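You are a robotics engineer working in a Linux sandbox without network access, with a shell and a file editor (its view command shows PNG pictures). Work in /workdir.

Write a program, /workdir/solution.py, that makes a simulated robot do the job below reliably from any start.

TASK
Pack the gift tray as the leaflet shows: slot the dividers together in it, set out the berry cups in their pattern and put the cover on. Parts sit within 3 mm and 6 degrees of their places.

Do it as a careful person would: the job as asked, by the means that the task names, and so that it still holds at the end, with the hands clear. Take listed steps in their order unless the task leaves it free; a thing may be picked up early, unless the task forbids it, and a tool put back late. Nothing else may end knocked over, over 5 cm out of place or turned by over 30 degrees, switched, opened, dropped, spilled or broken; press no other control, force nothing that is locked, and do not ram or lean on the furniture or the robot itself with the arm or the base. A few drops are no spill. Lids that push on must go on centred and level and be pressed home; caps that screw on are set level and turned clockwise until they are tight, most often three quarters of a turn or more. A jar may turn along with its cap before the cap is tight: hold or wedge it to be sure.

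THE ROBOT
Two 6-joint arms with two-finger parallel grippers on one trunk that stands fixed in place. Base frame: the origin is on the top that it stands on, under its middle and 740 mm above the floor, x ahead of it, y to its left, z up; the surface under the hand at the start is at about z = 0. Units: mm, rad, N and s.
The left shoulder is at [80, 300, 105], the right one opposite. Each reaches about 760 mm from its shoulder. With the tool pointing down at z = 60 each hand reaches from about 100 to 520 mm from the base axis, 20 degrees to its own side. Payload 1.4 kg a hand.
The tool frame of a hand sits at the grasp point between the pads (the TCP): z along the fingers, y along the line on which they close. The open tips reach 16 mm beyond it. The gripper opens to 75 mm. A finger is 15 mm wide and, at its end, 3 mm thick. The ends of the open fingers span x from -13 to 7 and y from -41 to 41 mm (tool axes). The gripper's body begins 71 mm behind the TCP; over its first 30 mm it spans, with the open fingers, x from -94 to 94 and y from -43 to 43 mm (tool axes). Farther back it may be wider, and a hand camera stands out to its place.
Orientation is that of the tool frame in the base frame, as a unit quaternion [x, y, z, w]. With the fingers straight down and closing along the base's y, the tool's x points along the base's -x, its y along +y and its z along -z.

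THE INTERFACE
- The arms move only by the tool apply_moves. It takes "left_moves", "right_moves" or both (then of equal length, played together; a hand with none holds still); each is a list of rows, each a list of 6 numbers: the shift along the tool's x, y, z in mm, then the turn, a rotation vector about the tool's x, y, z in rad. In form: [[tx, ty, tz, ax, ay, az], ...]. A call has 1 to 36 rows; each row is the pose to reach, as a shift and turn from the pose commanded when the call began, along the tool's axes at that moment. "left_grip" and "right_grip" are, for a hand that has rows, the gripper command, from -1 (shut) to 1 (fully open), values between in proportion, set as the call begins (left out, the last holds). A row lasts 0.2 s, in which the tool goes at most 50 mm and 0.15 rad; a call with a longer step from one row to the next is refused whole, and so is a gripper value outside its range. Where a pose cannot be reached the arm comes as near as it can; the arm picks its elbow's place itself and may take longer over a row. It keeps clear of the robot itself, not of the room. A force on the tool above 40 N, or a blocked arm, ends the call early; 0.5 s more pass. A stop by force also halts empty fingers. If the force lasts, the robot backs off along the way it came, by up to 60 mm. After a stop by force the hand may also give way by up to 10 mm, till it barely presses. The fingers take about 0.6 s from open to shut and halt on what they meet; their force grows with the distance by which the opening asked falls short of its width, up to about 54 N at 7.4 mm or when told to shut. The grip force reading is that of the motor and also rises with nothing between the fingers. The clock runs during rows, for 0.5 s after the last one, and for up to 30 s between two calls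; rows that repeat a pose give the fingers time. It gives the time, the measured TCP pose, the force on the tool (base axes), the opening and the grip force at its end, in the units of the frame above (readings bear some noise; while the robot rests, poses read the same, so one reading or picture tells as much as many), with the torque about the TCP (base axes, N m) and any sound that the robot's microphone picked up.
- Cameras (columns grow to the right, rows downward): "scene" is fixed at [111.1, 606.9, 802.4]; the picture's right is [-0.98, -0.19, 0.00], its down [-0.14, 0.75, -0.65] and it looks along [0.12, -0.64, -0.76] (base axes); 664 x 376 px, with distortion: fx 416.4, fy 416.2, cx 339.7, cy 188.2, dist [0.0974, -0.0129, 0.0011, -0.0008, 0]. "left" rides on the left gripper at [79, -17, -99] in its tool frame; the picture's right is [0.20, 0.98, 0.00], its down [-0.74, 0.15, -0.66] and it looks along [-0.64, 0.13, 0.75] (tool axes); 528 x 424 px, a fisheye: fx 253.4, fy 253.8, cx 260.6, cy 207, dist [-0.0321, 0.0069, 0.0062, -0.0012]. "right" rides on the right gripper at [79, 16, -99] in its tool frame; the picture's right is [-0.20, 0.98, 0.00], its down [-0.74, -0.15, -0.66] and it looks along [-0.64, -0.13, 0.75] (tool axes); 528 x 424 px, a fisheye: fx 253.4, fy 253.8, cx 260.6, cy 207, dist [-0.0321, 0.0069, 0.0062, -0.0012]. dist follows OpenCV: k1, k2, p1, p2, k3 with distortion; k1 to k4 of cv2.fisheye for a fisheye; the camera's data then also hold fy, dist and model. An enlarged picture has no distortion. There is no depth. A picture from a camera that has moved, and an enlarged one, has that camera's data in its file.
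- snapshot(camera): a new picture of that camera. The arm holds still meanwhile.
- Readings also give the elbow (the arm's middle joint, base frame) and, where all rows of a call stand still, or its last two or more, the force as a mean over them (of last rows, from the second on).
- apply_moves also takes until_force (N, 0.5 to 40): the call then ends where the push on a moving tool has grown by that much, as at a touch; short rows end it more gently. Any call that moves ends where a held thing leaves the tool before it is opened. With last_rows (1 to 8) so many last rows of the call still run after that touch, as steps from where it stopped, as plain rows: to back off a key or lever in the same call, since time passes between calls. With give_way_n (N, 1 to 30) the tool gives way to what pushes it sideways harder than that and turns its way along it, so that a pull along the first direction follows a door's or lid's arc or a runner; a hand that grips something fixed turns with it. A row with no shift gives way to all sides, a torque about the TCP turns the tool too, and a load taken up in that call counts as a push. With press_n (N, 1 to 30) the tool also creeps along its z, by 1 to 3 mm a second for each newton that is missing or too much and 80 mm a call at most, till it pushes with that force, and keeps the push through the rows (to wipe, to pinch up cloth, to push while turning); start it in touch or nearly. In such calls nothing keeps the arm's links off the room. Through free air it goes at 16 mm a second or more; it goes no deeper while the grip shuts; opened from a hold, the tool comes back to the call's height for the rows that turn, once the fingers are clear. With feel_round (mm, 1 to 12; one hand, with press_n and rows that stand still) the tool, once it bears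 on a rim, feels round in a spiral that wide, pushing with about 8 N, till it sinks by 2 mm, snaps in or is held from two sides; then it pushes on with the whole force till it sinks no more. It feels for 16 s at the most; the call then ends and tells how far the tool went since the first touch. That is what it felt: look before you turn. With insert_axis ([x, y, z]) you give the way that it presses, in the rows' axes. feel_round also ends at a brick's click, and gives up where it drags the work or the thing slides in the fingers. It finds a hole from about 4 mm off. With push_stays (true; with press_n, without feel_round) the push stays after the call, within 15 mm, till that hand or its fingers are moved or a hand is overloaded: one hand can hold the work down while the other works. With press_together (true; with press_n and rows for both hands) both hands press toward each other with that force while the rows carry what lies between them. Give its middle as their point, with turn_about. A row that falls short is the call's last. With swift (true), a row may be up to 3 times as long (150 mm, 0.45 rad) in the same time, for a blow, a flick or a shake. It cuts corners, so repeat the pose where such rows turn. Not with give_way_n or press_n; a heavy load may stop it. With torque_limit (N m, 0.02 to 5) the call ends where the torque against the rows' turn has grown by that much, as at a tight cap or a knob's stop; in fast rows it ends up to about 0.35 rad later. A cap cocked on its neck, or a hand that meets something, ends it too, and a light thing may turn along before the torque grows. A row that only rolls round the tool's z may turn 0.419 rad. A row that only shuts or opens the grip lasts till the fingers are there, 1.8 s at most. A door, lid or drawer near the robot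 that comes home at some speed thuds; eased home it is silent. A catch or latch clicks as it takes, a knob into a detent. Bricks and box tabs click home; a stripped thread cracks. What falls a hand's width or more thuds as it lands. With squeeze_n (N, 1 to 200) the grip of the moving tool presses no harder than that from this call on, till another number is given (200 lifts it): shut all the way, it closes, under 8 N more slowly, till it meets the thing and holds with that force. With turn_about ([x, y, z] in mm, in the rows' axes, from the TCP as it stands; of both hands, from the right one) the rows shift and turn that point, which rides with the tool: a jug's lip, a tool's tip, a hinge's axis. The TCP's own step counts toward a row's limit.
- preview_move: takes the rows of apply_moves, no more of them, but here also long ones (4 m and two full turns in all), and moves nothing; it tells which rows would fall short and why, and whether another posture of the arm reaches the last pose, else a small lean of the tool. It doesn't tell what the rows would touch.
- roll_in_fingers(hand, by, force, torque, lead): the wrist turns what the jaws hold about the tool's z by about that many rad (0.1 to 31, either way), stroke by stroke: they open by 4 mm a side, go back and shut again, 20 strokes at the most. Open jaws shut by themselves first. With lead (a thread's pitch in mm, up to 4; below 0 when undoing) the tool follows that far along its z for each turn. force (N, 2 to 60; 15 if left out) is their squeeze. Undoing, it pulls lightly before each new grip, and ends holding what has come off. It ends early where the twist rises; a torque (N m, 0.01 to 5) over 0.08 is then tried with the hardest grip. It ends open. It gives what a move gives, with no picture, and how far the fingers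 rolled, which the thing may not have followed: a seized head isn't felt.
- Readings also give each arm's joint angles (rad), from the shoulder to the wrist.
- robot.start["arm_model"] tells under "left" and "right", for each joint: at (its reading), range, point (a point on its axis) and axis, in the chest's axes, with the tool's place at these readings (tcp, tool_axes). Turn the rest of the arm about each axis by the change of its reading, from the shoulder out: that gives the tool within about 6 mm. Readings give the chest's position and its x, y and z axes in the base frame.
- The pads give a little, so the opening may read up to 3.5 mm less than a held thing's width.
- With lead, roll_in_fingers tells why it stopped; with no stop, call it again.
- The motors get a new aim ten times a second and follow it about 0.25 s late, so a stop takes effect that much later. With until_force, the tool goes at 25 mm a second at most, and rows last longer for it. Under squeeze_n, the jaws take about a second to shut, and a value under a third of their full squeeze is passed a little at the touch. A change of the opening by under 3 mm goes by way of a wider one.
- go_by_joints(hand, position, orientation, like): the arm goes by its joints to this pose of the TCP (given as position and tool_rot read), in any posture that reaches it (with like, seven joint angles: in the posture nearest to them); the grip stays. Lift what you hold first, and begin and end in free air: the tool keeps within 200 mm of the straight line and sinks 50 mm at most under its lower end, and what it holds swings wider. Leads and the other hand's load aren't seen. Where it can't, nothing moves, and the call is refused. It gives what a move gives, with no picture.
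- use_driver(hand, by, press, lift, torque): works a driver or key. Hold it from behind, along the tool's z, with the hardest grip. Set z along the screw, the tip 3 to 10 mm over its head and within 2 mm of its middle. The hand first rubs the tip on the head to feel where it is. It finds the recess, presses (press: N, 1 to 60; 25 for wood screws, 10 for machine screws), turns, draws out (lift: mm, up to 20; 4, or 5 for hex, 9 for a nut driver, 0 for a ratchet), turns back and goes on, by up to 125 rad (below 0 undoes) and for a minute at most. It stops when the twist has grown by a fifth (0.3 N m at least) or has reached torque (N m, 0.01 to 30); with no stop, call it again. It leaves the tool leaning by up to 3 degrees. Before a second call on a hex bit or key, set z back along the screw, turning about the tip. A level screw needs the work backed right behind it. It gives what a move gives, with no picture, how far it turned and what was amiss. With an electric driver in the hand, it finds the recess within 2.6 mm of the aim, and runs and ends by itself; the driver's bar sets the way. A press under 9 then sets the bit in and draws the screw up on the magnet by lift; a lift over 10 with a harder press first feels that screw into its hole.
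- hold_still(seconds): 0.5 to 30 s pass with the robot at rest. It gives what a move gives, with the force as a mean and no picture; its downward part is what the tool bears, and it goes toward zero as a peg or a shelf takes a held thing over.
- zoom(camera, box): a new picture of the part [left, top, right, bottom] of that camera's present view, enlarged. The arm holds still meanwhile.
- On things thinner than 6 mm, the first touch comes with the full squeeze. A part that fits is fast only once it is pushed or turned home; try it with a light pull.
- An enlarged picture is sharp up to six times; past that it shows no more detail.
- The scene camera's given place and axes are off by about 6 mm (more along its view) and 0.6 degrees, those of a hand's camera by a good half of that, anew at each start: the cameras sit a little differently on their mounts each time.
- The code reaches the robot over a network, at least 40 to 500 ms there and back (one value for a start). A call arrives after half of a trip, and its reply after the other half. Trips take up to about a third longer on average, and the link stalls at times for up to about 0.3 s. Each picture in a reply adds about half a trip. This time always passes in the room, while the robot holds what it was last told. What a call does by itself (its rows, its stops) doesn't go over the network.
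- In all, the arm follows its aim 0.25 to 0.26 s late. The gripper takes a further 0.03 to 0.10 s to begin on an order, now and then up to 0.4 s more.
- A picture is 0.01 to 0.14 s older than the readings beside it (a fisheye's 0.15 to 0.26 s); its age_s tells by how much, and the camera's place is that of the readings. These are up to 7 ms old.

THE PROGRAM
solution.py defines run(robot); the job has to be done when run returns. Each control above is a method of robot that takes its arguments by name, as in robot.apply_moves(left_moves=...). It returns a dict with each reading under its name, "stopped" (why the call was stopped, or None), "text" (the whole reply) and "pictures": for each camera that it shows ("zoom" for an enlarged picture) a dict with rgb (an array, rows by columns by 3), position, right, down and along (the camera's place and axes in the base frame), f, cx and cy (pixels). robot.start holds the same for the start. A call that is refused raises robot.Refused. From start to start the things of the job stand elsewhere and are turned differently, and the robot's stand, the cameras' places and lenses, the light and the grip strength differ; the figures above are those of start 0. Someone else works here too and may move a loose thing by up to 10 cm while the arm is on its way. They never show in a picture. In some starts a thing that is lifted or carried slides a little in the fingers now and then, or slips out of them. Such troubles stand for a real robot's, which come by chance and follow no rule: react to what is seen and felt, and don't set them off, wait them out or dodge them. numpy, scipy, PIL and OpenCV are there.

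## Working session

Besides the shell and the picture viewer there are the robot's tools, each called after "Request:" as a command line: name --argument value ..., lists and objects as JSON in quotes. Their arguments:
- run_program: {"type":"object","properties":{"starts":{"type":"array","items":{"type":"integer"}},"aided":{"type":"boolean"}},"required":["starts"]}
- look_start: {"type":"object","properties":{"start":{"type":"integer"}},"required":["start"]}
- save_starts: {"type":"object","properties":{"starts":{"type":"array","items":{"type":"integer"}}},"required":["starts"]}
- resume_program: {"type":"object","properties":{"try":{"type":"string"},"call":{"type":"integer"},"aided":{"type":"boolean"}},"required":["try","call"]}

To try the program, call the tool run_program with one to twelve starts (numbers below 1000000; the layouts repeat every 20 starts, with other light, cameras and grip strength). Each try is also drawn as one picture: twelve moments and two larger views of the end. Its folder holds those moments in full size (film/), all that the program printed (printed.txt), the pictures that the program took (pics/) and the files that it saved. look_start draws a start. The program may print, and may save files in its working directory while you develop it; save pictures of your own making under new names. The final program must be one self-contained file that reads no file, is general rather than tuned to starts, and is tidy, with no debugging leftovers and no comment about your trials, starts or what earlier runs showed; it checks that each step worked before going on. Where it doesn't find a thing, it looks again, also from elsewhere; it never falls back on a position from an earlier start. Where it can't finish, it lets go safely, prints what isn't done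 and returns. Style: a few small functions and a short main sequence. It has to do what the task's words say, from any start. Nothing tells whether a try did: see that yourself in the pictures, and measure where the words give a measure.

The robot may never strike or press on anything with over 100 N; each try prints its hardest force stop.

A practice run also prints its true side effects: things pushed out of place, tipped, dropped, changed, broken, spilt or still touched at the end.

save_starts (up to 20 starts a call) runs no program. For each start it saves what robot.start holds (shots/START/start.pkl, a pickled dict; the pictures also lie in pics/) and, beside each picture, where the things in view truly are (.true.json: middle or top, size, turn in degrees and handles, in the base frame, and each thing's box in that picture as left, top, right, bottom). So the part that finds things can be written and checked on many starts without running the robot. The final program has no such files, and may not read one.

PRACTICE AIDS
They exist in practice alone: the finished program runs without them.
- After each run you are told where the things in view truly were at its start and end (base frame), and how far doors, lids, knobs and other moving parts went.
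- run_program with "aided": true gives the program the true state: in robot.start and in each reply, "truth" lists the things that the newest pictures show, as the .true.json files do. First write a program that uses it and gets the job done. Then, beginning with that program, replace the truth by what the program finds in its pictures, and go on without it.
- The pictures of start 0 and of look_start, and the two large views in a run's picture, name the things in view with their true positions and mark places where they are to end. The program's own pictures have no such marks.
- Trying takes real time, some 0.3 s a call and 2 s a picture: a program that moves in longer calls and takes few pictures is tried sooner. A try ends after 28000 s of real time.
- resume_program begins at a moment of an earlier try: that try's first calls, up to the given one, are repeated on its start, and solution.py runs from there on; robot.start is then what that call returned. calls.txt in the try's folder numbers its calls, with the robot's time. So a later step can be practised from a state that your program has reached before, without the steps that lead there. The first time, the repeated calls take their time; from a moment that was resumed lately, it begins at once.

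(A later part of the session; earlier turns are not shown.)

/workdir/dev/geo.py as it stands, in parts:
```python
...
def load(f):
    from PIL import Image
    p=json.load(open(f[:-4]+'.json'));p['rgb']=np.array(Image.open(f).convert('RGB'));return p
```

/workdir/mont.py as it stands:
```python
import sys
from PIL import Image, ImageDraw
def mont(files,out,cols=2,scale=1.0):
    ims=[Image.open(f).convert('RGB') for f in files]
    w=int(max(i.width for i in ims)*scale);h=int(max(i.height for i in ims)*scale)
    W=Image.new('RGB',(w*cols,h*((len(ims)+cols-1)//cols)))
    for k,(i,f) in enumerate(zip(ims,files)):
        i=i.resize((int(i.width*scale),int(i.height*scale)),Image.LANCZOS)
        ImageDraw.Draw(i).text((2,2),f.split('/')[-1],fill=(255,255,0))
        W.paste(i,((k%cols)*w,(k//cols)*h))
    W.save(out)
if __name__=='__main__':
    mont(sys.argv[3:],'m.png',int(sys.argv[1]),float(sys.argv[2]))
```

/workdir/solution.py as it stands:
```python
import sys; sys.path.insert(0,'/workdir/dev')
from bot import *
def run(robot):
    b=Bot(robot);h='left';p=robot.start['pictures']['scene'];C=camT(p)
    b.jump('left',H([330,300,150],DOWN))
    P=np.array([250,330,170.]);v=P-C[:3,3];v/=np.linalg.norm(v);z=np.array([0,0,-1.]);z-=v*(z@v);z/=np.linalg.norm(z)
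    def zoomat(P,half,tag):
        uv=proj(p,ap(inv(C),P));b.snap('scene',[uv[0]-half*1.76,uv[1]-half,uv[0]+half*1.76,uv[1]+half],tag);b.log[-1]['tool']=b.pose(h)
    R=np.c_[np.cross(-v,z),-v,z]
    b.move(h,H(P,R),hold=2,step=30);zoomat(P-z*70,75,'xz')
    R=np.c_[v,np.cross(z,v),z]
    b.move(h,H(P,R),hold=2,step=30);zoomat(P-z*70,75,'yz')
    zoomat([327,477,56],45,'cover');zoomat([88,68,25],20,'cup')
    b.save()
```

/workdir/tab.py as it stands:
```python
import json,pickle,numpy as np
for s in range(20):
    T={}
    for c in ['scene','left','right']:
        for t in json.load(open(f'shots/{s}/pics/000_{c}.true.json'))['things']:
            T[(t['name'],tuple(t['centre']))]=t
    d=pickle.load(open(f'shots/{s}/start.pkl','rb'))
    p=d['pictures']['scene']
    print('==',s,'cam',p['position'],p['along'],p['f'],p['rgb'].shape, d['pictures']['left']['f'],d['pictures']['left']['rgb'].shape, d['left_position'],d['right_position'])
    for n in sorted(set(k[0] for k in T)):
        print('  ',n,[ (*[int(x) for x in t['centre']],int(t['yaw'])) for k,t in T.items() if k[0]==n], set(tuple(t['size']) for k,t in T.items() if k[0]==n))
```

```bash
cd /workdir; cat src/b_picture.py; cat dev/mk.py dev/view.py
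```

```text
# ---------------------------------------------------------------- pictures

TEAL, PURPLE, WOOD, WHITE, PINK, DARK, LEAF, RED, RIBBON, BLACK, OTHER = (1 << k for k in range(11))
GOLD, ANY = WOOD, (1 << 11) - 1


def colour_labels(red, blue, light):
    """One colour bit a pixel, from log(R/G), log(B/G) and the brightness."""
    neutral = (abs(red - 0.02) < 0.14) & (abs(blue + 0.04) < 0.15)
    rules = [(BLACK, (light < 14) | (neutral & (light < 56))),
             (TEAL, (red < -0.13) & (blue > -0.22)),
             (PURPLE, (blue > 0.22) & (red > 0.05) & (blue > red - 0.1)),
             (RIBBON, (red > 0.48) & (blue > 0.08)),
             (RED, red > 0.7),
             (LEAF, (red < 0.03) & (blue < -0.33)),
             (WHITE, neutral),
             (PINK, (red > 0.15) & (blue > -0.1)),
             (DARK, (red > 0.24) & (red + blue > -0.02) & (light < 110)),
             (WOOD, blue < -0.18)]
    return np.select([rule for _, rule in rules], [label for label, _ in rules], OTHER).astype(np.uint16)


class Picture:
    """A picture with its lens and colour labels. cast sums up the colour of the mat in that camera."""

    def __init__(self, data, cast):
        self.focal = np.array([data["f"], data.get("fy", data["f"])])
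        self.centre = np.array([data["cx"], data["cy"]])
        self.fisheye = data.get("model") == "fisheye"
        self.bend = np.r_[1, data.get("dist", [0, 0])[:4 if self.fisheye else 2]][::-1]
        self.camera = pose(data["position"], Rotation.from_matrix(np.c_[data["right"], data["down"], data["along"]]).as_rotvec())
        self.rgb = cv2.GaussianBlur(data["rgb"].astype(np.float32), (0, 0), 0.6)
        logs, light = np.log(self.rgb + 4), self.rgb.mean(2)
        red, blue = logs[..., 0] - logs[..., 1], logs[..., 2] - logs[..., 1]
        mat = (red < -0.11) & (abs(blue) < 0.2) & (light > 45)
        if mat.sum() > 500:
            cast += mat.sum() * np.array([np.median(red[mat]) + 0.24, np.median(blue[mat]), 1])
        self.labels = colour_labels(red - cast[0] / cast[2], blue - cast[1] / cast[2], light)
        self.hidden = cv2.dilate((cv2.blur(light, (5, 5)) < 5).astype(np.uint8), np.ones((7, 7)))

    def pixels(self, points):
        """Where points, given in the camera's frame, appear."""
        across = np.hypot(points[..., 0], points[..., 1]) + 1e-9
        angle = np.arctan2(across, points[..., 2])
        radius = np.minimum(angle, 1.7) if self.fisheye else np.tan(np.minimum(angle, 1.0))
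        return points[..., :2] * (radius * np.polyval(self.bend, radius ** 2) / across)[..., None] * self.focal + self.centre

    def rays(self, pixels):
        flat = (pixels - self.centre) / self.focal
        radius = bent = norm(flat, axis=-1, keepdims=True)
        for _ in range(6):
            radius = bent / np.polyval(self.bend, radius ** 2)
        angle = radius if self.fisheye else np.arctan(radius)
        return np.concatenate([unit(flat) * np.sin(angle), np.cos(angle)], -1)

    def labels_at(self, pixels):
        """The labels at these pixels; 0 outside the picture and behind the gripper."""
        last = np.array(self.labels.shape[::-1]) - 1
        u, v = np.moveaxis(np.clip(np.rint(pixels), 0, last).astype(int), -1, 0)
        return self.labels[v, u] * (((pixels >= 1) & (pixels < last)).all(-1) & (self.hidden[v, u] == 0))

    def edges(self, pixels, normals, inner, outer, reach, by_light):
        """How far along each normal the colour turns from inner to outer, or NaN."""
        steps = np.arange(-reach - 5, reach + 5.1, 0.5)
        lines = (pixels[:, None] + steps[:, None] * normals[:, None]).astype(np.float32)
        side = (normals[:, None, ::-1] * (1, -1)).astype(np.float32)
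        rgb = sum(cv2.remap(self.rgb, lines + s * side, None, cv2.INTER_LINEAR, borderMode=cv2.BORDER_REPLICATE) for s in (-1, 1)) / 2
        labels, at = self.labels_at(lines), np.arange(10, len(steps) - 10)
        slope = rgb[:, at + 1] - rgb[:, at - 1]
        light = slope @ (0.3, 0.59, 0.11)
        hue = np.hypot(slope[..., 0] - slope[..., 1], slope[..., 2] - slope[..., 1])
        alike = (inner == outer)[:, None]
        strength = np.where(alike, -light, np.hypot(hue, by_light * light))
        before, after = (np.bitwise_or.reduce([labels[:, at + s * k] for k in range(2, 9)]) for s in (-1, 1))
        fits = (before & inner[:, None] > 0) & (after & outer[:, None] > 0) & (labels[:, at - 3] > 0) & (labels[:, at + 3] > 0)
        fits &= alike | (labels[:, at + 7] & inner[:, None] == 0) & (labels[:, at - 4] & outer[:, None] & ~inner[:, None] & (TEAL | PURPLE) == 0)
        peak = (strength >= np.roll(strength, 1, 1)) & (strength >= np.roll(strength, -1, 1)) & (strength > 3)
        score = (fits & peak) * strength * np.exp(-0.5 * (steps[at] / reach) ** 2)
        best, row = score[:, 1:-1].argmax(1) + 1, np.arange(len(pixels))
        a, b, c = (strength[row, best + k] for k in (-1, 0, 1))
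        offset = steps[at[best]] + 0.5 * np.clip((a - c) / (2 * (a - 2 * b + c) - 1e-9), -0.5, 0.5)
        return np.where(score[row, best] > 0, offset, np.nan)


class Boxes:
    """A thing made of coloured boxes (low corner, high corner, colour), seen against a background colour."""

    def __init__(self, boxes, background, by_light=0.0, spacing=3.0):
        self.low, self.high, self.colour = (np.array(column) for column in zip(*boxes))
        self.background, self.by_light = background, by_light
        points, along = [], []
        for low, high, axis in ((*box[:2], axis) for box in boxes for axis in range(3)):
            choices = [(low[k], high[k]) for k in range(3)]
            length = high[axis] - low[axis]
            if length > 8:
                choices[axis] = np.linspace(low[axis] + 3, high[axis] - 3, int(length / spacing))
                points += itertools.product(*choices)
                along += [np.eye(3)[axis]] * (len(points) - len(along))
        self.points, self.along = np.array(points, float), np.array(along)

    def first_hit(self, eye, rays):
        """Distance, colour and whether it is a top face, for each ray."""
        with np.errstate(divide="ignore", invalid="ignore"):
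            ends = np.array([(corner - eye) / rays[:, None] for corner in (self.low, self.high)])
        enter, leave = ends.min(0), ends.max(0).min(2)
        distance = np.where((enter.max(2) <= leave) & (leave > 0), enter.max(2), np.inf)
        row, box = np.arange(len(rays)), distance.argmin(1)
        distance, top = distance[row, box], enter[row, box].argmax(1) == 2
        missed = np.isinf(distance) | (self.colour[box] == TEAL) & ~top
        return distance, np.where(missed, self.background, self.colour[box]), top

    def outline(self, picture, seen):
        """Edge points in view, their normals in the picture and the colours on both sides."""
        eye = inv(seen)[:3, 3]
        keep = picture.labels_at(picture.pixels(moved(seen, self.points))) > 0
        keep[keep] = self.first_hit(eye, unit(self.points[keep] - eye))[0] > norm(self.points[keep] - eye, axis=1) - 0.3
        points = self.points[keep]
        pixels = picture.pixels(moved(seen, points))
        normals = unit(picture.pixels(moved(seen, points + 0.3 * self.along[keep])) - pixels)[:, ::-1] * (1, -1)
        (_, inner, top), (_, outer, outer_top) = (self.first_hit(eye, picture.rays(pixels + s * normals) @ seen[:3, :3]) for s in (-1.2, 1.2))
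        flip = np.where(inner == outer, outer_top, (inner == self.background) | (inner == TEAL) & (outer != self.background))
        keep = (inner != outer) | (inner == PURPLE) & (top != outer_top)
        normals[flip] *= -1
        return points[keep], normals[keep], np.where(flip, outer, inner)[keep], np.where(flip, inner, outer)[keep]


def fit(picture, shape, seen_at, mean, cov, reaches, start=None):
    """Matches a shape's outline to the picture. seen_at gives its pose in the camera from parameters
    with this prior. Returns them, their covariance and the share of the outline that was matched."""
    x, nudges = np.array(mean if start is None else start, float), np.sqrt(np.diag(cov)) * 1e-3
    prior = inv(cov)
    for reach in reaches:
        seen = seen_at(x)
        points, normals, inner, outer = shape.outline(picture, seen)
        if reach > 3:
            points, normals, inner, outer = (a[inner & outer != PURPLE] for a in (points, normals, inner, outer))
        if len(points) < 8:
            return np.array(mean, float), cov, 0.0
        pixels = picture.pixels(moved(seen, points))
        offset = picture.edges(pixels, normals, inner, outer, reach, shape.by_light)
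        found = ~np.isnan(offset)
        points, normals, goal = points[found], normals[found], (pixels * normals).sum(1)[found] + offset[found]
        for scale in np.maximum(reach / np.array([2.5, 4, 6]), 0.55):
            poses = seen_at(x + np.vstack([0 * x, np.diag(nudges)]))
            misses = (picture.pixels(moved(poses, points)) * normals).sum(-1) - goal
            slopes, miss = ((misses[1:] - misses[0]) / nudges[:, None]).T, misses[0]
            weights = 0.25 / (scale ** 2 + miss ** 2)
            information = prior + slopes.T @ (slopes * weights[:, None])
            x = x - np.linalg.solve(information, slopes.T @ (weights * miss) + prior @ (x - mean))
    return x, inv(information), (abs(miss) < 1.2).sum() / len(pixels)


def fit_pose(picture, shape, guess, cov, reaches):
    """A thing's pose in the tray's frame, from a guess with this covariance in its own axes."""
    seen = inv(picture.camera) @ guess
    x, _, share = fit(picture, shape, lambda x: seen @ pose6(x), np.zeros(6), cov, reaches)
    return guess @ pose6(x), share


SCENE = Boxes([(*MAT, TEAL), ((-97, -97, BOARD_Z), (97, 97, FLOOR_Z), PURPLE),
               ((-87, -87, FLOOR_Z), (-85, 87, RIM_Z), PURPLE), ((85, -87, FLOOR_Z), (87, 87, RIM_Z), PURPLE),
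               ((-87, -87, FLOOR_Z), (87, -85, RIM_Z), PURPLE), ((-87, 85, FLOOR_Z), (87, 87, RIM_Z), PURPLE)], WOOD)


class Fingertips:
    """The outline of both fingertips at an opening, in the tool's frame."""
    by_light = 1.0
    LINES = [((6.8, 1.8, 14), (6.6, 5.6, -6), 16), ((4, 0, 16.2), (-4, 0, 16.1), 5),
             ((-7.3, 0, 14), (-19.9, 0, 0), 10), ((5.2, 1, 16.9), (5.2, 2, 16.9), 4)]

    def __init__(self, width):
        points = np.vstack([np.linspace(a, b, n) for a, b, n in self.LINES])
        ahead = points + np.vstack([np.tile(np.subtract(b, a) * 0.01, (n, 1)) for a, b, n in self.LINES])
        self.points, self.ahead, self.inside = (np.vstack([(p + (0, width / 2, 0)) * (1, s, 1) for s in (-1, 1)])
                                                for p in (points, ahead, np.tile((2.0, 1, 2), (len(points), 1))))

    def outline(self, picture, seen):
        pixels, ahead, inside = (picture.pixels(moved(seen, p)) for p in (self.points, self.ahead, self.inside))
        normals = unit(ahead - pixels)[:, ::-1] * (1, -1)
        normals *= np.sign(((inside - pixels) * normals).sum(1))[:, None]
        return self.points, normals, np.full(len(pixels), ANY), np.full(len(pixels), ANY)


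def hide_gripper(picture, lens, width):
    """Marks the pixels that the fingers and the gripper's body cover."""
    tip = [(6.8, 2, 16), (5, 0, 16.5), (-5.5, 0, 16), (-5.5, 2, 16), (6.8, 7, -14), (-30, 0, -14), (6.8, 0, -14)]
    root = tip[4:] + [(10, 0, -66), (10, 27, -66), (-45, 0, -40), (-45, 12, -40)]
    parts = [(np.array(part) + (0, width / 2, 0)) * (1, s, 1) for part in (tip, root) for s in (-1, 1)]
    parts.append([(12, y, -66) for y in range(-70, 71, 10)] + [(0, -70, -150), (0, 70, -150)])
    for part in parts:
        hull = cv2.convexHull(np.rint(picture.pixels(moved(inv(lens), part))).astype(np.int32))
        cv2.fillConvexPoly(picture.hidden, hull, 1)
        cv2.polylines(picture.hidden, [hull], True, 1, 3)


def find_tray(pictures):
    """The tray's pose in the base frame, roughly: where a purple square lies on the teal mat."""
    cell = 6.0
    xs, ys = np.arange(-150, 750, cell), np.arange(-900, 900, cell)
    grid = np.stack(np.meshgrid(xs, ys, [22.0], indexing="ij"), -1)[:, :, 0]
    labels = np.array([p.labels_at(p.pixels(moved(inv(p.camera), grid))) for p in pictures])
    purple, teal, wood = ((labels == colour).any(0).astype(np.float32) for colour in (PURPLE, TEAL, WOOD))
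    best = (0, None)
    for yaw in range(-30, 31, 3):
        steps = np.arange(-75, 76) * cell
        x, y, _ = np.moveaxis(np.stack(np.meshgrid(steps, steps, [0], indexing="ij"), -1)[:, :, 0] @ about("z", yaw)[:3, :3], -1, 0)
        tray = np.maximum(abs(x), abs(y)) < 94
        mat = (x > MAT[0][0]) & (x < MAT[1][0]) & (abs(y) < MAT[1][1]) & ~tray
        kernels = (3.0 * tray - mat, mat - 2.0 * tray, -1.0 * (mat | tray))
        score = sum(cv2.filter2D(seen, -1, kernel, borderType=cv2.BORDER_CONSTANT) for seen, kernel in zip((purple, teal, wood), kernels))
        i, j = np.unravel_index(score.argmax(), score.shape)
        if score[i, j] > best[0]:
            best = (score[i, j], pose((xs[i], ys[j], 0)) @ about("z", yaw))
    return best[1] if best[0] > 1200 else None
import glob,sys
src=''.join(open(f).read() for f in sorted(glob.glob('/workdir/src/*.py')))
open('/workdir/main.py','w').write(src)
if len(sys.argv)>1:
    foot='' if sys.argv[1]=='final' else open('/workdir/dev/foot.py').read()+''.join(open('/workdir/dev/'+a).read() for a in sys.argv[1:] if a!='dev')
    open('/workdir/solution.py','w').write(src+foot)
import sys,pickle,glob,json,os
sys.path.insert(0,'/workdir')
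from main import *
from PIL import Image
np.set_printoptions(linewidth=200,precision=2,suppress=True)
PAL={TEAL:(0,150,150),PURPLE:(130,0,220),WOOD:(200,160,60),WHITE:(255,255,255),PINK:(255,150,200),DARK:(120,50,0),LEAF:(0,220,0),RED:(255,0,0),RIBBON:(255,0,130),BLACK:(0,0,0),OTHER:(100,100,255)}
def lab(p):
    o=np.zeros(p.labels.shape+(3,),np.uint8)
    for k,c in PAL.items(): o[p.labels==k]=c
    o[p.hidden>0]=o[p.hidden>0]//3+40;return o
def tile(ims,cols,out='/workdir/m.png'):
    w=max(i.shape[1] for i in ims);h=max(i.shape[0] for i in ims)
    W=Image.new('RGB',(w*cols,h*((len(ims)+cols-1)//cols)))
    for k,i in enumerate(ims): W.paste(Image.fromarray(np.clip(i,0,255).astype(np.uint8)),((k%cols)*w,(k//cols)*h))
    W.save(out)
def over(im,p,shape,seen,z=1,off=(0,0),reach=2):
    P,n,i,o=shape.outline(p,seen)
    if not len(P): return im
    uv=p.pixels(moved(seen,P));d=p.edges(uv,n,i,o,reach,shape.by_light)
    for u,e in zip(uv,d): cv2.circle(im,tuple(np.round((u-off+.5)*z-.5).astype(int)),0 if z<2 else 1,(255,0,0) if np.isnan(e) else (0,255,0) if abs(e)<1.2 else (255,255,0),-1)
    return im
def big(p,z=1): return np.ascontiguousarray(cv2.resize(np.clip(p.rgb,0,255).astype(np.uint8),None,fx=z,fy=z,interpolation=cv2.INTER_CUBIC))
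```

```bash
cd /workdir; python tab.py | head -120; cat dev/bot.py; cat dev/geo.py; nproc; free -g
```

```text
== 0 cam [111.1 606.9 802.4] [ 0.1223 -0.6389 -0.7595] 416.4 (376, 664, 3) 253.4 (424, 528, 3) [395.8, 295.4, 120.5] [396.9, -295.6, 126.5]
   berry cup [(355, -273, 37, -34), (420, -167, 37, -131), (156, -227, 25, -162), (201, -410, 25, -115), (491, -286, 37, -167), (138, -69, 25, -30), (310, -185, 37, 172), (377, -408, 25, -124), (430, -262, 37, 99)] {(41.0, 41.0, 50.0)}
   divider strip [(215, 235, 26, -90), (260, 235, 26, -90), (430, -20, 26, -90), (475, -20, 26, -90)] {(168.0, 2.0, 28.0)}
   gift cover [(400, 235, 56, -90)] {(184.0, 184.0, 88.0)}
   gift tray [(290, -20, 29, -90)] {(194.0, 194.0, 33.0)}
   gift tray parts board [(340, -20, 12, -90)] {(740.0, 330.0, 24.0)}
== 1 cam [-505.3 1075.8 1296.5] [ 0.4414 -0.5766 -0.6875] 493.4 (376, 664, 3) 253.4 (424, 528, 3) [398.3, 295.1, 112.9] [395.8, -295.5, 120.3]
   berry cup [(138, 105, 25, 8), (327, -154, 37, 92), (220, -94, 37, 14), (458, -182, 37, 21), (135, 41, 25, -34), (387, -228, 25, -170), (462, -113, 37, -136), (149, -154, 25, -96), (349, -64, 37, -64)] {(41.0, 41.0, 50.0)}
   divider strip [(215, 435, 26, -90), (260, 435, 26, -90), (430, 180, 26, -90), (475, 180, 26, -90)] {(168.0, 2.0, 28.0)}
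   gift cover [(400, 435, 56, -90)] {(184.0, 184.0, 88.0)}
   gift tray [(290, 180, 29, -90)] {(194.0, 194.0, 33.0)}
   gift tray parts board [(340, 180, 12, -90)] {(740.0, 330.0, 24.0)}
== 2 cam [-185.9 -370.7  945.9] [ 0.3799  0.4704 -0.7965] 493.4 (376, 664, 3) 253.4 (424, 528, 3) [398.4, 294.8, 113.7] [397.9, -295.5, 125.2]
   berry cup [(308, -169, 37, -108), (422, -228, 37, 22), (130, 9, 25, -17), (258, -249, 37, -17), (129, 220, 19, -97), (416, -312, 25, 126), (134, -117, 25, -71), (460, -67, 37, -77), (215, -135, 37, -23)] {(41.0, 41.0, 50.0)}
   divider strip [(215, 335, 26, -90), (260, 335, 26, -90), (430, 80, 26, -90), (475, 80, 26, -90)] {(168.0, 2.0, 28.0)}
   gift cover [(400, 432, 56, 96)] {(184.0, 184.0, 88.0)}
   gift tray [(290, 80, 29, -90)] {(194.0, 194.0, 33.0)}
   gift tray parts board [(340, 80, 12, -90)] {(740.0, 330.0, 24.0)}
== 3 cam [-57.1 360.1 988.7] [ 0.2491 -0.5621 -0.7886] 421.5 (376, 664, 3) 253.4 (424, 528, 3) [398.3, 295.1, 111.6] [188.4, -629.4, 116.9]
   berry cup [(305, -513, 37, -11), (479, -398, 37, -110), (337, -581, 37, 120), (145, -512, 25, -71), (130, -181, 25, -157), (186, -608, 25, -57), (456, -643, 19, 138), (313, -420, 37, -134), (229, -503, 37, 24)] {(41.0, 41.0, 50.0)}
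   divider strip [(215, 35, 26, -90), (260, 35, 26, -90), (430, -220, 26, -90), (475, -220, 26, -90)] {(168.0, 2.0, 28.0)}
   gift cover [(382, 131, 56, -3)] {(184.0, 184.0, 88.0)}
   truffle [(300, 488, 8, 126), (200, 483, 8, 36)] {(41.0, 41.0, 36.0)}
== 4 cam [-512.9  817.4 1509.5] [ 0.4472 -0.3775 -0.8109] 493.4 (376, 664, 3) 253.4 (424, 528, 3) [392.0, 296.0, 108.0] [397.5, -295.2, 122.2]
   berry cup [(463, -35, 37, -119), (145, 32, 25, -150), (135, 184, 25, -40), (286, -112, 37, -73), (142, -54, 25, -32), (217, -234, 21, 166), (314, -252, 19, -5), (382, -213, 25, -25), (214, -79, 37, 150)] {(41.0, 41.0, 50.0)}
   divider strip [(215, 435, 26, -90), (260, 435, 26, -90), (430, 180, 26, -90), (475, 180, 26, -90)] {(168.0, 2.0, 28.0)}
   gift cover [(400, 435, 56, -90)] {(184.0, 184.0, 88.0)}
   gift tray [(290, 180, 29, -90)] {(194.0, 194.0, 33.0)}
   gift tray parts board [(340, 180, 12, -90)] {(740.0, 330.0, 24.0)}
== 5 cam [-136.6 -276.8  908.6] [ 0.3875  0.3284 -0.8614] 375.8 (376, 664, 3) 253.4 (424, 528, 3) [391.9, 295.0, 114.0] [397.2, -295.6, 119.5]
   berry cup [(448, -57, 37, -66), (322, -106, 37, 54), (240, -43, 37, 108), (407, -128, 37, -14), (137, 166, 25, -26), (255, -274, 25, -48), (174, -258, 25, -136), (468, -207, 37, 27), (136, -183, 25, -43)] {(41.0, 41.0, 50.0)}
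   divider strip [(215, 385, 26, -90), (260, 385, 26, -90), (430, 130, 26, -90), (475, 130, 26, -90)] {(168.0, 2.0, 28.0)}
   gift cover [(373, 397, 56, -90)] {(184.0, 184.0, 88.0)}
   gift tray [(290, 130, 29, -90)] {(194.0, 194.0, 33.0)}
   gift tray parts board [(340, 130, 12, -90)] {(740.0, 330.0, 24.0)}
== 6 cam [  65.5    2.4 1087.5] [ 0.1388  0.0642 -0.9882] 365.4 (376, 664, 3) 253.4 (424, 528, 3) [396.9, 295.5, 113.1] [396.0, -295.3, 119.4]
   berry cup [(456, -81, 37, -71), (295, -152, 37, -127), (182, -147, 37, 111), (256, -329, 25, 36), (121, 165, 25, 50), (155, -82, 25, 18), (401, -206, 37, -151), (194, -239, 37, -138), (492, -189, 37, 75)] {(41.0, 41.0, 50.0)}
   divider strip [(215, 335, 26, -90), (260, 335, 26, -90), (430, 80, 26, -90), (475, 80, 26, -90)] {(168.0, 2.0, 28.0)}
   gift cover [(387, 390, 56, -105)] {(184.0, 184.0, 88.0)}
   gift tray [(290, 80, 29, -90)] {(194.0, 194.0, 33.0)}
   gift tray parts board [(340, 80, 12, -90)] {(740.0, 330.0, 24.0)}
== 7 cam [  28.2 -334.9  944.1] [ 0.2041  0.4861 -0.8497] 473.0 (376, 664, 3) 253.4 (424, 528, 3) [397.1, 294.9, 112.9] [396.5, -295.5, 119.1]
   berry cup [(132, -30, 25, 77), (415, -224, 25, 102), (363, -53, 37, 165), (452, -133, 37, -150), (144, 213, 25, -85), (269, -119, 37, 57), (289, -30, 37, 101), (203, -136, 37, 8), (307, -228, 25, 124)] {(41.0, 41.0, 50.0)}
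   divider strip [(215, 435, 26, -90), (260, 435, 26, -90), (430, 180, 26, -90), (475, 180, 26, -90)] {(168.0, 2.0, 28.0)}
   gift cover [(456, 516, 53, 80)] {(184.0, 184.0, 88.0)}
   gift tray [(290, 180, 29, -90)] {(194.0, 194.0, 33.0)}
   gift tray parts board [(340, 180, 12, -90)] {(740.0, 330.0, 24.0)}
== 8 cam [-122.6  973.6  411.1] [ 0.3386 -0.885  -0.3196] 493.4 (376, 664, 3) 253.4 (424, 528, 3) [396.8, 294.9, 128.6] [399.3, -296.2, 125.8]
   berry cup [(344, -303, 19, -144), (74, -142, 25, -16), (513, -131, 19, -91), (347, -153, 37, 18), (88, 68, 25, 35), (136, -288, 19, 6), (210, -287, 25, -160), (369, -8, 37, 140), (419, -214, 37, 20)] {(41.0, 41.0, 50.0)}
   divider strip [(165, 385, 26, -90), (210, 385, 26, -90), (380, 130, 26, -90), (425, 130, 26, -90)] {(168.0, 2.0, 28.0)}
   gift cover [(327, 477, 56, -179)] {(184.0, 184.0, 88.0)}
   gift tray leaflet [(573, 160, 133, -91)] {(420.0, 193.0, 265.0)}
   gift tray parts board [(290, 130, 12, -90)] {(740.0, 330.0, 24.0)}
== 9 cam [  61.2   11.2 1094.5] [ 0.1136  0.0675 -0.9912] 319.2 (376, 664, 3) 253.4 (424, 528, 3) [395.8, 295.2, 114.7] [394.8, -295.8, 121.8]
   berry cup [(310, -266, 25, -85), (321, -81, 37, 58), (367, -194, 37, -103), (211, -54, 37, 66), (453, -122, 37, 177), (134, -165, 25, -113), (129, -69, 25, 130), (237, -195, 37, 28), (469, -22, 37, -67)] {(41.0, 41.0, 50.0)}
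   divider strip [(215, 385, 26, -90), (260, 385, 26, -90), (430, 130, 26, -90), (475, 130, 26, -90)] {(168.0, 2.0, 28.0)}
   gift cover [(383, 456, 56, -94)] {(184.0, 184.0, 88.0)}
   gift tray [(290, 130, 29, -90)] {(194.0, 194.0, 33.0)}
   gift tray parts board [(340, 130, 12, -90)] {(740.0, 330.0, 24.0)}
== 10 cam [ -3.4 504.9 909.8] [ 0.2082 -0.525  -0.8252] 420.6 (376, 664, 3) 253.4 (424, 528, 3) [397.9, 295.4, 112.2] [398.3, -295.7, 119.0]
   berry cup [(156, -385, 25, 121), (445, -225, 37, 153), (147, -162, 25, -79), (349, -332, 37, -26), (181, -268, 37, 98), (348, -209, 37, -99), (457, -371, 37, 18), (137, 34, 25, 127), (316, -451, 19, -40)] {(41.0, 41.0, 50.0)}
   divider strip [(215, 235, 26, -90), (260, 235, 26, -90), (430, -20, 26, -90), (475, -20, 26, -90)] {(168.0, 2.0, 28.0)}
   gift cover [(432, 302, 54, -91)] {(184.0, 184.0, 88.0)}
   gift tray [(290, -20, 29, -90)] {(194.0, 194.0, 33.0)}
   gift tray parts board [(340, -20, 12, -90)] {(740.0, 330.0, 24.0)}
== 11 cam [-258.6  672.2 1216. ] [ 0.4061 -0.3895 -0.8267] 493.4 (376, 664, 3) 253.4 (424, 528, 3) [396.7, 295.2, 112.2] [396.8, -296.0, 119.2]
   berry cup [(113, 18, 19, 94), (469, 4, 37, 40), (237, 43, 37, 73), (316, -109, 37, -84), (131, -142, 25, -83), (472, -95, 37, 137), (412, -181, 37, -55), (326, -2, 37, -95), (326, -229, 25, -113)] {(41.0, 41.0, 50.0)}
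   divider strip [(215, 435, 26, -90), (260, 435, 26, -90), (430, 180, 26, -90), (475, 180, 26, -90)] {(168.0, 2.0, 28.0)}
   gift cover [(380, 469, 56, -85)] {(184.0, 184.0, 88.0)}
   gift tray [(290, 180, 29, -90)] {(194.0, 194.0, 33.0)}
   gift tray parts board [(340, 180, 12, -90)] {(740.0, 330.0, 24.0)}
== 12 cam [-258.8 -435.2  835.9] [ 0.5356  0.3827 -0.7528] 432.2 (376, 664, 3) 253.4 (424, 528, 3) [398.3, 295.2, 122.8] [397.6, -295.6, 116.7]
   berry cup [(462, -253, 37, -111), (317, -336, 25, -51), (153, -250, 25, -29), (152, -141, 25, -43), (123, 225, 19, 86), (147, -64, 25, 119), (431, -108, 37, 68), (143, 76, 25, 33), (442, -320, 25, -179)] {(41.0, 41.0, 50.0)}
   divider strip [(215, 335, 26, -90), (260, 335, 26, -90), (430, 80, 26, -90), (475, 80, 26, -90)] {(168.0, 2.0, 28.0)}
   gift cover [(400, 335, 56, -90)] {(184.0, 184.0, 88.0)}
   gift tray [(290, 80, 29, -90)] {(194.0, 194.0, 33.0)}
   gift tray parts board [(340, 80, 12, -90)] {(740.0, 330.0, 24.0)}
== 13 cam [-151.2  114.3 1041.8] [ 0.3887 -0.063  -0.9192] 429.2 (376, 664, 3) 253.4 (424, 528, 3) [395.9, 295.2, 111.8] [396.8, -296.4, 118.7]
   berry cup [(119, -77, 19, 54), (445, -315, 25, -101), (148, 14, 25, 99), (297, -158, 37, 146), (150, 169, 25, -37), (443, -250, 37, -11), (287, -246, 37, -52), (410, -58, 37, 158), (471, -122, 37, 166)] {(41.0, 41.0, 50.0)}
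   divider strip [(215, 335, 26, -90), (260, 335, 26, -90), (430, 80, 26, -90), (475, 80, 26, -90)] {(168.0, 2.0, 28.0)}
   gift cover [(396, 290, 56, 89)] {(184.0, 184.0, 88.0)}
   gift tray [(290, 80, 29, -90)] {(194.0, 194.0, 33.0)}
   gift tray parts board [(340, 80, 12, -90)] {(740.0, 330.0, 24.0)}
== 14 cam [-803.3 1903.5 1035.1] [ 0.4949 -0.7731 -0.3967] 493.4 (376, 664, 3) 253.4 (424, 528, 3) [395.8, 294.7, 113.0] [396.1, -295.3, 119.9]
   berry cup [(307, -96, 37, 28), (123, 56, 25, -174), (307, 32, 37, -59), (127, -137, 25, 2), (323, 326, 37, -137), (361, -212, 25, 135), (455, -57, 37, 42), (150, -26, 25, -51), (431, -220, 21, 11)] {(41.0, 41.0, 50.0)}
   divider strip [(215, 435, 26, -90), (260, 435, 26, -90), (430, 180, 26, -90), (475, 180, 26, -90)] {(168.0, 2.0, 28.0)}
   gift cover [(435, 533, 54, 162)] {(184.0, 184.0, 88.0)}
   gift tray [(290, 180, 29, -90)] {(194.0, 194.0, 33.0)}
   gift tray parts board [(340, 180, 12, -90)] {(740.0, 330.0, 24.0)}
== 15 cam [-666.4 1497.6  806.1] [ 0.5124 -0.7684 -0.3834] 493.4 (376, 664, 3) 253.4 (424, 528, 3) [398.8, 295.5, 114.5] [397.7, -294.6, 119.1]
   berry cup [(240, -107, 37, -153), (152, 10, 25, -131), (116, -64, 19, -76), (455, -84, 37, 86), (307, -110, 37, 165), (311, 33, 37, -37), (475, 50, 37, -55), (417, -15, 37, 94)] {(41.0, 41.0, 50.0)}
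   divider strip [(215, 435, 26, -90), (260, 435, 26, -90), (430, 180, 26, -90), (475, 180, 26, -90)] {(168.0, 2.0, 28.0)}
   gift cover [(397, 534, 56, -105)] {(184.0, 184.0, 88.0)}
   gift tray [(290, 180, 29, -90)] {(194.0, 194.0, 33.0)}
   gift tray leaflet [(621, 187, 133, -89)] {(420.0, 193.0, 265.0)}
   gift tray parts board [(340, 180, 12, -90)] {(740.0, 330.0, 24.0)}
== 16 cam [-118.7  205.2 1428.4] [ 0.2668 -0.0644 -0.9616] 493.4 (376, 664, 3) 253.4 (424, 528, 3) [397.6, 295.4, 111.3] [397.2, -295.1, 119.0]
   berry cup [(133, -22, 25, -29), (448, -120, 37, -147), (278, -61, 37, 82), (397, -198, 37, -80), (155, -148, 25, -14), (345, -115, 37, -169), (434, -348, 19, -177), (151, 169, 25, -78), (499, -213, 37, -32)] {(41.0, 41.0, 50.0)}
   divider strip [(215, 335, 26, -90), (260, 335, 26, -90), (430, 80, 26, -90), (475, 80, 26, -90)] {(168.0, 2.0, 28.0)}
   gift cover [(388, 386, 56, 178)] {(184.0, 184.0, 88.0)}
   gift tray [(290, 80, 29, -90)] {(194.0, 194.0, 33.0)}
   gift tray parts board [(340, 80, 12, -90)] {(740.0, 330.0, 24.0)}
== 17 cam [ -97.5  315.  1070.4] [ 0.2671 -0.1739 -0.9478] 400.9 (376, 664, 3) 253.4 (424, 528, 3) [395.9, 295.2, 112.7] [398.4, -295.7, 119.0]
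   berry cup [(149, 120, 25, 166), (404, -48, 37, 66), (157, -174, 25, 102), (310, -237, 19, 172), (472, -119, 37, 144), (317, -83, 37, -147), (469, -6, 37, -81), (157, -36, 25, -121), (263, 4, 37, -98)] {(41.0, 41.0, 50.0)}
   divider strip [(215, 435, 26, -90), (260, 435, 26, -90), (430, 180, 26, -90), (475, 180, 26, -90)] {(168.0, 2.0, 28.0)}
   gift cover [(392, 505, 56, -165)] {(184.0, 184.0, 88.0)}
   gift tray [(290, 180, 29, -90)] {(194.0, 194.0, 33.0)}
   gift tray parts board [(340, 180, 12, -90)] {(740.0, 330.0, 24.0)}
== 18 cam [-212.4 1753.9  585.4] [ 0.2545 -0.9306 -0.2632] 493.4 (376, 664, 3) 253.4 (424, 528, 3) [397.0, 294.9, 117.1] [395.4, -295.6, 123.8]
   berry cup [(247, -223, 25, -170), (115, -182, 19, 101), (451, -29, 37, 134), (411, -113, 37, 172), (420, 42, 37, 33), (375, -243, 19, 39), (478, -161, 37, 161), (324, 3, 37, 60)] {(41.0, 41.0, 50.0)}
   divider strip [(215, 435, 26, -90), (260, 435, 26, -90), (430, 180, 26, -90), (475, 180, 26, -90)] {(168.0, 2.0, 28.0)}
   gift cover [(379, 526, 56, 92)] {(184.0, 184.0, 88.0)}
   gift tray [(290, 180, 29, -90)] {(194.0, 194.0, 33.0)}
   gift tray leaflet [(615, 180, 133, -90)] {(420.0, 193.0, 265.0)}
   gift tray parts board [(340, 180, 12, -90)] {(740.0, 330.0, 24.0)}
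== 19 cam [-354.6 1705.8 1381.3] [ 0.2667 -0.7612 -0.5911] 493.4 (376, 664, 3) 253.4 (424, 528, 3) [399.1, 295.0, 118.4] [396.5, -295.3, 120.8]
   berry cup [(138, -224, 25, -116), (465, -191, 37, -43), (147, 27, 25, -63), (350, -225, 37, -136), (228, -173, 37, -91), (288, -127, 37, -15), (463, -110, 37, 133), (276, -330, 25, -123)] {(41.0, 41.0, 50.0)}
   divider strip [(215, 335, 26, -90), (260, 335, 26, -90), (430, 80, 26, -90), (475, 80, 26, -90)] {(168.0, 2.0, 28.0)}
   gift cover [(400, 335, 56, -90)] {(184.0, 184.0, 88.0)}
   gift tray [(290, 80, 29, -90)] {(194.0, 194.0, 33.0)}
from geo import *
import time
class Bot:
    def __init__(s,robot):
        s.r=robot;s.st=robot.start;s.log=[];s.cmd={}
    def pose(s,h):
        r=s.st; return H(r[h+'_position'],Rot.from_quat(r[h+'_tool_rot']).as_matrix())
    def q(s,h): return np.array(s.st[h+'_joint angles'])[[0,1,3,4,5,6]]
    def jump(s,h,G):
        s.st=s.r.go_by_joints(hand=h,position=list(map(float,G[:3,3])),orientation=list(map(float,Rot.from_matrix(G[:3,:3]).as_quat())));s.cmd[h]=G.copy();s.rec(h)
    def rec(s,h):
        s.log.append(dict(kind='move',h=h,cmd=s.cmd[h].copy(),T=s.pose(h),q=s.q(h),t=s.st['time_s'],F=s.st[h+'_force'],text=s.st['text']))
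    def path(s,h,Gs,**kw):
        C=s.cmd[h];rows=[]
        for G in Gs:
            D=inv(C)@G;rows.append([float(x) for x in np.r_[D[:3,3],lg(D[:3,:3])]])
        s.st=s.r.apply_moves(**{h+'_moves':rows},**kw);s.cmd[h]=Gs[-1].copy();s.rec(h)
        if 'reach' in s.st['text'] or s.st['stopped']: print('!!',s.st['stopped'],[l for l in s.st['text'].split('\n') if 'reach' in l])
    def move(s,h,G,step=40,hold=0,**kw):
        C=s.cmd[h];d=G[:3,3]-C[:3,3];w=lg(G[:3,:3]@C[:3,:3].T)
        n=int(max(1,np.ceil(np.linalg.norm(d)/step),np.ceil(np.linalg.norm(w)/0.12)))
        s.path(h,[H(C[:3,3]+d*f,rv(w*f)@C[:3,:3]) for f in np.minimum(1,np.arange(1,n+hold+1)/n)],**kw)
    def snap(s,h,box=None,tag=''):
        p=s.r.snapshot(camera=h)['pictures'][h] if box is None else s.r.zoom(camera=h,box=[int(x) for x in box])['pictures']['zoom']
        e=dict(kind='pic',h=h,p=p,tag=tag)
        if h!='scene': e.update(T=s.pose(h),q=s.q(h),w=s.st[h+'_width'],cmd=s.cmd.get(h))
        s.log.append(e);return p
    def save(s):
        pickle.dump(dict(log=s.log,start=s.r.start),open('log.pkl','wb'))
import numpy as np, cv2, json, pickle
from scipy.spatial.transform import Rotation as Rot
DOWN=np.diag([-1.,1,-1])
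def rv(w): return cv2.Rodrigues(np.asarray(w,float))[0]
def lg(R): return Rot.from_matrix(R).as_rotvec()
def Rz(a): return rv([0,0,np.radians(a)])
def Ry(a): return rv([0,np.radians(a),0])
def Rx(a): return rv([np.radians(a),0,0])
def H(p=(0,0,0),R=np.eye(3)):
    T=np.eye(4);T[:3,:3]=R;T[:3,3]=p;return T
inv=np.linalg.inv
def ap(T,P): return np.asarray(P,float)@T[:3,:3].T+T[:3,3]
def orth(R):
    u,_,v=np.linalg.svd(R);return u@v
def camT(p): return H(p['position'],orth(np.array([p['right'],p['down'],p['along']],float).T))
def proj(p,X):
    X=np.asarray(X,float);x,y,z=X[...,0],X[...,1],X[...,2]
    m=p.get('model');k=p.get('dist')
    if m=='fisheye':
        r=np.hypot(x,y)+1e-12;t=np.arctan2(r,z);t2=t*t
        s=t*(1+t2*(k[0]+t2*(k[1]+t2*(k[2]+t2*k[3]))))/r
        a,b=x*s,y*s
    else:
        z=np.maximum(z,1e-3);a,b=x/z,y/z
        if m=='radial':
            r2=a*a+b*b;s=1+r2*(k[0]+r2*(k[1]+r2*k[4]))
            a,b=a*s+2*k[2]*a*b+k[3]*(r2+2*a*a),b*s+k[2]*(r2+2*b*b)+2*k[3]*a*b
    return np.stack([p['f']*a+p['cx'],p.get('fy',p['f'])*b+p['cy']],-1)
def ray(p,uv):
    uv=np.asarray(uv,float);a=(uv[...,0]-p['cx'])/p['f'];b=(uv[...,1]-p['cy'])/p.get('fy',p['f'])
    m=p.get('model');k=p.get('dist')
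    if m=='fisheye':
        r=np.hypot(a,b)+1e-12;t=r.copy()
        for _ in range(8):
            t2=t*t;t=r/(1+t2*(k[0]+t2*(k[1]+t2*(k[2]+t2*k[3]))))
        return np.stack([a/r*np.sin(t),b/r*np.sin(t),np.cos(t)],-1)
    if m=='radial':
        a0,b0=a,b
        for _ in range(10):
            r2=a*a+b*b;s=1+r2*(k[0]+r2*(k[1]+r2*k[4]))
            a,b=(a0-2*k[2]*a*b-k[3]*(r2+2*a*a))/s,(b0-k[2]*(r2+2*b*b)-2*k[3]*a*b)/s
    d=np.stack([a,b,np.ones_like(a)],-1);return d/np.linalg.norm(d,axis=-1,keepdims=True)
def onplane(p,T,uv,z):
    d=ray(p,uv)@T[:3,:3].T;return T[:3,3]+d*((z-T[2,3])/d[...,2])[...,None]
class Kin:
    def __init__(s,m,chest=(0,0,105.)):
        J=[0,1,3,4,5,6];s.J=J
        s.at=np.array(m['at'])[J];s.rng=np.array(m['range'])[J]
        s.pt=np.array(m['point'])[J]+chest;s.ax=np.array(m['axis'])[J];s.ax/=np.linalg.norm(s.ax,axis=1)[:,None]
        s.T0=H(np.array(m['tcp'])+chest,orth(np.array(m['tool_axes']).T))
    def fk(s,q,jac=False):
        T=np.eye(4);A=[];P=[]
        for a,p,d in zip(s.ax,s.pt,q-s.at):
            A.append(T[:3,:3]@a);P.append(ap(T,p));R=rv(a*d);T=T@H(p-R@p,R)
        T=T@s.T0
        if not jac: return T
        A=np.array(A);P=np.array(P)
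        return T,np.r_[np.cross(A,T[:3,3]-P).T,A.T],P
    def ik(s,G,q):
        q=q.copy()
        for _ in range(40):
            T,J,_=s.fk(q,True);e=np.r_[G[:3,3]-T[:3,3],lg(G[:3,:3]@T[:3,:3].T)]
            d=np.linalg.lstsq(J,e,rcond=None)[0];m=abs(d).max()
            q+=d*min(1,.4/max(m,1e-9))
            if m<1e-6:return q
        return None
def load(f):
    from PIL import Image
    p=json.load(open(f[:-4]+'.json'));p['rgb']=np.array(Image.open(f).convert('RGB'));return p
2
               total        used        free      shared  buff/cache   available
Mem:               3           0           3           0           0           3
Swap:              0           0           0
```

View /workdir/start0/pics/000_scene.png

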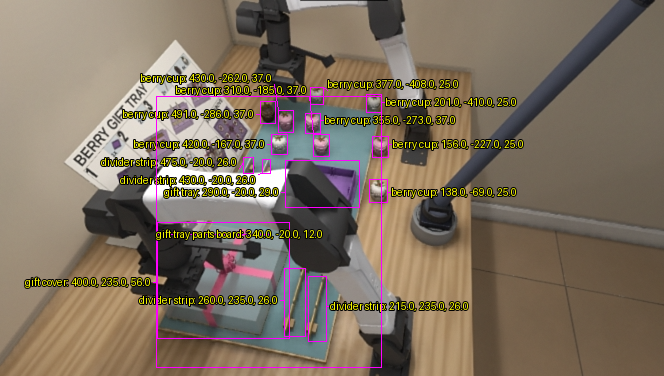

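```bash
cd /workdir; cat dev/t4.py; cat dev/t11.py; ls runs/007_start20 runs/007_start20/pics | head -50; cat solution.py
```

```text
from edge import *
import glob
np.set_printoptions(linewidth=200,precision=2,suppress=True)
for f in sorted(glob.glob('cal_007*.pkl')):
    rows,m=pickle.load(open(f,'rb'));K=Kin(m);print(f)
    rows=[r for r in rows if r['n']>250 and np.sqrt(np.diag(r['cov'])[:3]).max()<1]
    def design(r,mode):
        T,J,P=K.fk(r['q'],True);C=r['C'];c=C[:3,3];A=J[3:].T
        Jc=np.r_[np.cross(A,c-P).T,A.T]
        cols=[Jc,np.r_[C[:3,:3],np.zeros((3,3))],np.r_[np.zeros((3,3)),C[:3,:3]]]
        pr=[[.05]*6,[3]*3,[.005]*3]
        if 'g' in mode:
            tau=np.array([np.cross(T[:3,3]-T[:3,2]*110-P[j],[0,0,-1])@A[j] for j in range(6)])/300
            cols.append(Jc*tau);pr.append([.03]*6)
        if 'b' in mode: cols.append(Jc*r['dq']);pr.append([.02]*6)
        if 's' in mode: cols.append(Jc*(r['q']-K.at));pr.append([.02]*6)
        if 'w' in mode: cols.append(np.r_[np.c_[np.eye(3),np.cross(np.eye(3),c).T],np.c_[np.zeros((3,3)),np.eye(3)]]);pr.append([3]*3+[.01]*3)
        return np.hstack(cols),np.concatenate(pr)
    Y=np.array([np.r_[r['T'][:3,3]-r['C'][:3,3],lg(r['T'][:3,:3]@r['C'][:3,:3].T)] for r in rows])
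    sc=np.array([1,1,1,57.3,57.3,57.3]);print(len(rows),'mean',Y.mean(0)*sc,'sd',Y.std(0)*sc)
    for mode in ['','g','b','gb','gbs','gbw','gbsw']:
        X=np.array([design(r,mode)[0] for r in rows]);pr=design(rows[0],mode)[1];w=np.array([1,1,1,300,300,300])*2
        Xw=(X*w[:,None]).reshape(-1,X.shape[2]);x=np.linalg.solve(Xw.T@Xw+np.diag(1/pr**2),Xw.T@(Y*w).ravel())
        print('  %5s'%mode,(Y-X@x).std(0)*sc, *(('\n      off',x[:6]*57.3,'cam',x[6:9],x[9:12]*57.3,'\n      g',x[12:18]*57.3,'b',x[18:24]*57.3) if mode=='gb' else ()))
from view import *
ims=[]
for s in range(20):
    d=pickle.load(open(f'/workdir/shots/{s}/start.pkl','rb'))
    P={c:Picture(d['pictures'][c],np.array([0,0,100.])) for c in d['pictures']}
    tb=max(t['centre'] for c in P for t in json.load(open(f'/workdir/shots/{s}/pics/000_{c}.true.json'))['things'] if 'strip' in t['name']);tb=[tb[0]-135,tb[1]]
    o=[]
    for h in ('left','right'):
        p=P[h];lens=inv(pose(d[h+'_position'],Rotation.from_quat(d[h+'_tool_rot']).as_rotvec()))@p.camera
        x,c,sh=fit(p,Fingertips(d[h+'_width']),lambda x:inv(lens@pose6(x)),np.zeros(6),spread(3.5,.35),(18,10,6,3,2))
        o.append(np.r_[(lens@pose6(x))[:3,3]-lens[:3,3],sh]);hide_gripper(p,lens@pose6(x),d[h+'_width'])
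    T=find_tray(list(P.values()));print(s,None if T is None else (vector6(T)*[1,1,1,1,1,57.3]-[tb[0]-50,tb[1],0,0,0,0])[[0,1,5]],*o)
    if s in (7,9,14,17,19,3): p=P['left' if s==14 else 'right'];ims+=[big(p),lab(p)]
tile(ims,4)
runs/007_start20:
calls.txt
film
film.png
log.pkl
pics
printed.txt
solution.py

runs/007_start20/pics:
000_left.json
000_left.png
000_right.json
000_right.png
000_scene.json
000_scene.png
006_left.json
006_left.png
009_left.json
009_left.png
011_left.json
011_left.png
015_left.json
015_left.png
019_left.json
019_left.png
021_left.json
021_left.png
024_left.json
024_left.png
028_left.json
028_left.png
030_left.json
030_left.png
033_left.json
033_left.png
037_left.json
037_left.png
039_left.json
039_left.png
042_left.json
042_left.png
044_left.json
044_left.png
047_left.json
047_left.png
049_left.json
049_left.png
052_left.json
052_left.png
import sys; sys.path.insert(0,'/workdir/dev')
from bot import *
def run(robot):
    b=Bot(robot);h='left';p=robot.start['pictures']['scene'];C=camT(p)
    b.jump('left',H([330,300,150],DOWN))
    P=np.array([250,330,170.]);v=P-C[:3,3];v/=np.linalg.norm(v);z=np.array([0,0,-1.]);z-=v*(z@v);z/=np.linalg.norm(z)
    def zoomat(P,half,tag):
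        uv=proj(p,ap(inv(C),P));b.snap('scene',[uv[0]-half*1.76,uv[1]-half,uv[0]+half*1.76,uv[1]+half],tag);b.log[-1]['tool']=b.pose(h)
    R=np.c_[np.cross(-v,z),-v,z]
    b.move(h,H(P,R),hold=2,step=30);zoomat(P-z*70,75,'xz')
    R=np.c_[v,np.cross(z,v),z]
    b.move(h,H(P,R),hold=2,step=30);zoomat(P-z*70,75,'yz')
    zoomat([327,477,56],45,'cover');zoomat([88,68,25],20,'cup')
    b.save()
```

```bash
cd /workdir; ls runs/007_start20/pics/*.png | wc -l; python mont.py 4 0.75 $(ls runs/007_start20/pics/*.png | sed -n '4p;7p;10p;13p;16p;19p;22p;25p;28p;31p;34p;37p'); python - <<'E'
import pickle
d=pickle.load(open('/workdir/shots/0/start.pkl','rb'))
print(d.keys())
import pprint
pprint.pprint(d['arm_model'],width=200,compact=True)
print({k:(v if k!='rgb' else v.shape) for k,v in d['pictures']['left'].items()})
E
```

```text
47
dict_keys(['stopped', 'text', 'time_s', 'left_position', 'left_tool_rot', 'left_force', 'left_ft_torque', 'left_width', 'left_gripper_force', 'left_joint angles', 'left_elbow', 'right_position', 'right_tool_rot', 'right_force', 'right_ft_torque', 'right_width', 'right_gripper_force', 'right_joint angles', 'right_elbow', 'chest position', 'chest axes', 'pictures', 'arm_model'])
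{'left': {'at': [0.0096, 0.44401, 0.0, 1.30202, 1.41791, 1.56434, 0.00873],
          'axis': [[0.0, 0.0, -1.0], [0.0096, 1.0, 0.0], [0.0, 0.0, 0.0], [0.0096, 1.0, 0.0], [0.0096, 1.0, 0.0], [0.9997, -0.0096, -0.0222], [0.0223, 0.0063, 0.9997]],
          'point': [[60.0, 300.0, -40.9], [80.0, 299.8, 0.0], [80.0, 299.8, 0.0], [193.4, 298.7, 238.4], [445.1, 296.3, 254.8], [482.9, 295.9, 180.0], [442.7, 296.1, 145.6]],
          'range': [[-2.58309, 3.01942], [-1.53589, 2.05949], [0.0, 0.0], [0.03491, 3.05433], [-1.53589, 1.53589], [0.03491, 3.10669], [-2.05949, 2.05949]],
          'slides': [False, False, False, False, False, False, False],
          'tcp': [395.7, 295.3, 15.6],
          'tool_axes': [[-0.9998, 0.001, 0.0223], [0.0008, 1.0, -0.0063], [-0.0223, -0.0063, -0.9997]]},
 'right': {'at': [0.00785, 0.45693, 0.0, 1.261, 1.45142, 1.56416, 0.01152],
           'axis': [[0.0, 0.0, 1.0], [-0.0079, 1.0, 0.0], [0.0, 0.0, 0.0], [-0.0079, 1.0, 0.0], [-0.0079, 1.0, 0.0], [-0.9996, -0.0079, 0.0277], [-0.0278, 0.0064, -0.9996]],
           'point': [[60.0, -300.0, -40.9], [80.0, -299.8, 0.0], [80.0, -299.8, 0.0], [196.5, -298.9, 237.0], [447.6, -296.9, 260.4], [485.0, -296.6, 185.3], [444.6, -296.7, 151.1]],
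           'range': [[-2.58309, 3.01942], [-1.53589, 2.05949], [0.0, 0.0], [0.03491, 3.05433], [-1.53589, 1.53589], [0.03491, 3.10669], [-2.05949, 2.05949]],
           'slides': [False, False, False, False, False, False, False],
           'tcp': [396.9, -295.7, 21.4],
           'tool_axes': [[-0.9996, 0.0037, 0.0278], [0.0039, 1.0, 0.0063], [-0.0278, 0.0064, -0.9996]]}}
{'position': array([318.6, 279.5, 221.5]), 'right': array([-0.2018,  0.9794, -0.0022]), 'down': array([0.7533, 0.1566, 0.6387]), 'along': array([ 0.6259,  0.1273, -0.7694]), 'f': 253.4, 'cx': 260.6, 'cy': 207.0, 'fy': 253.8, 'dist': array([-0.0321,  0.0069,  0.0062, -0.0012]), 'model': 'fisheye', 'age_s': 0.211, 'rgb': (424, 528, 3)}
```

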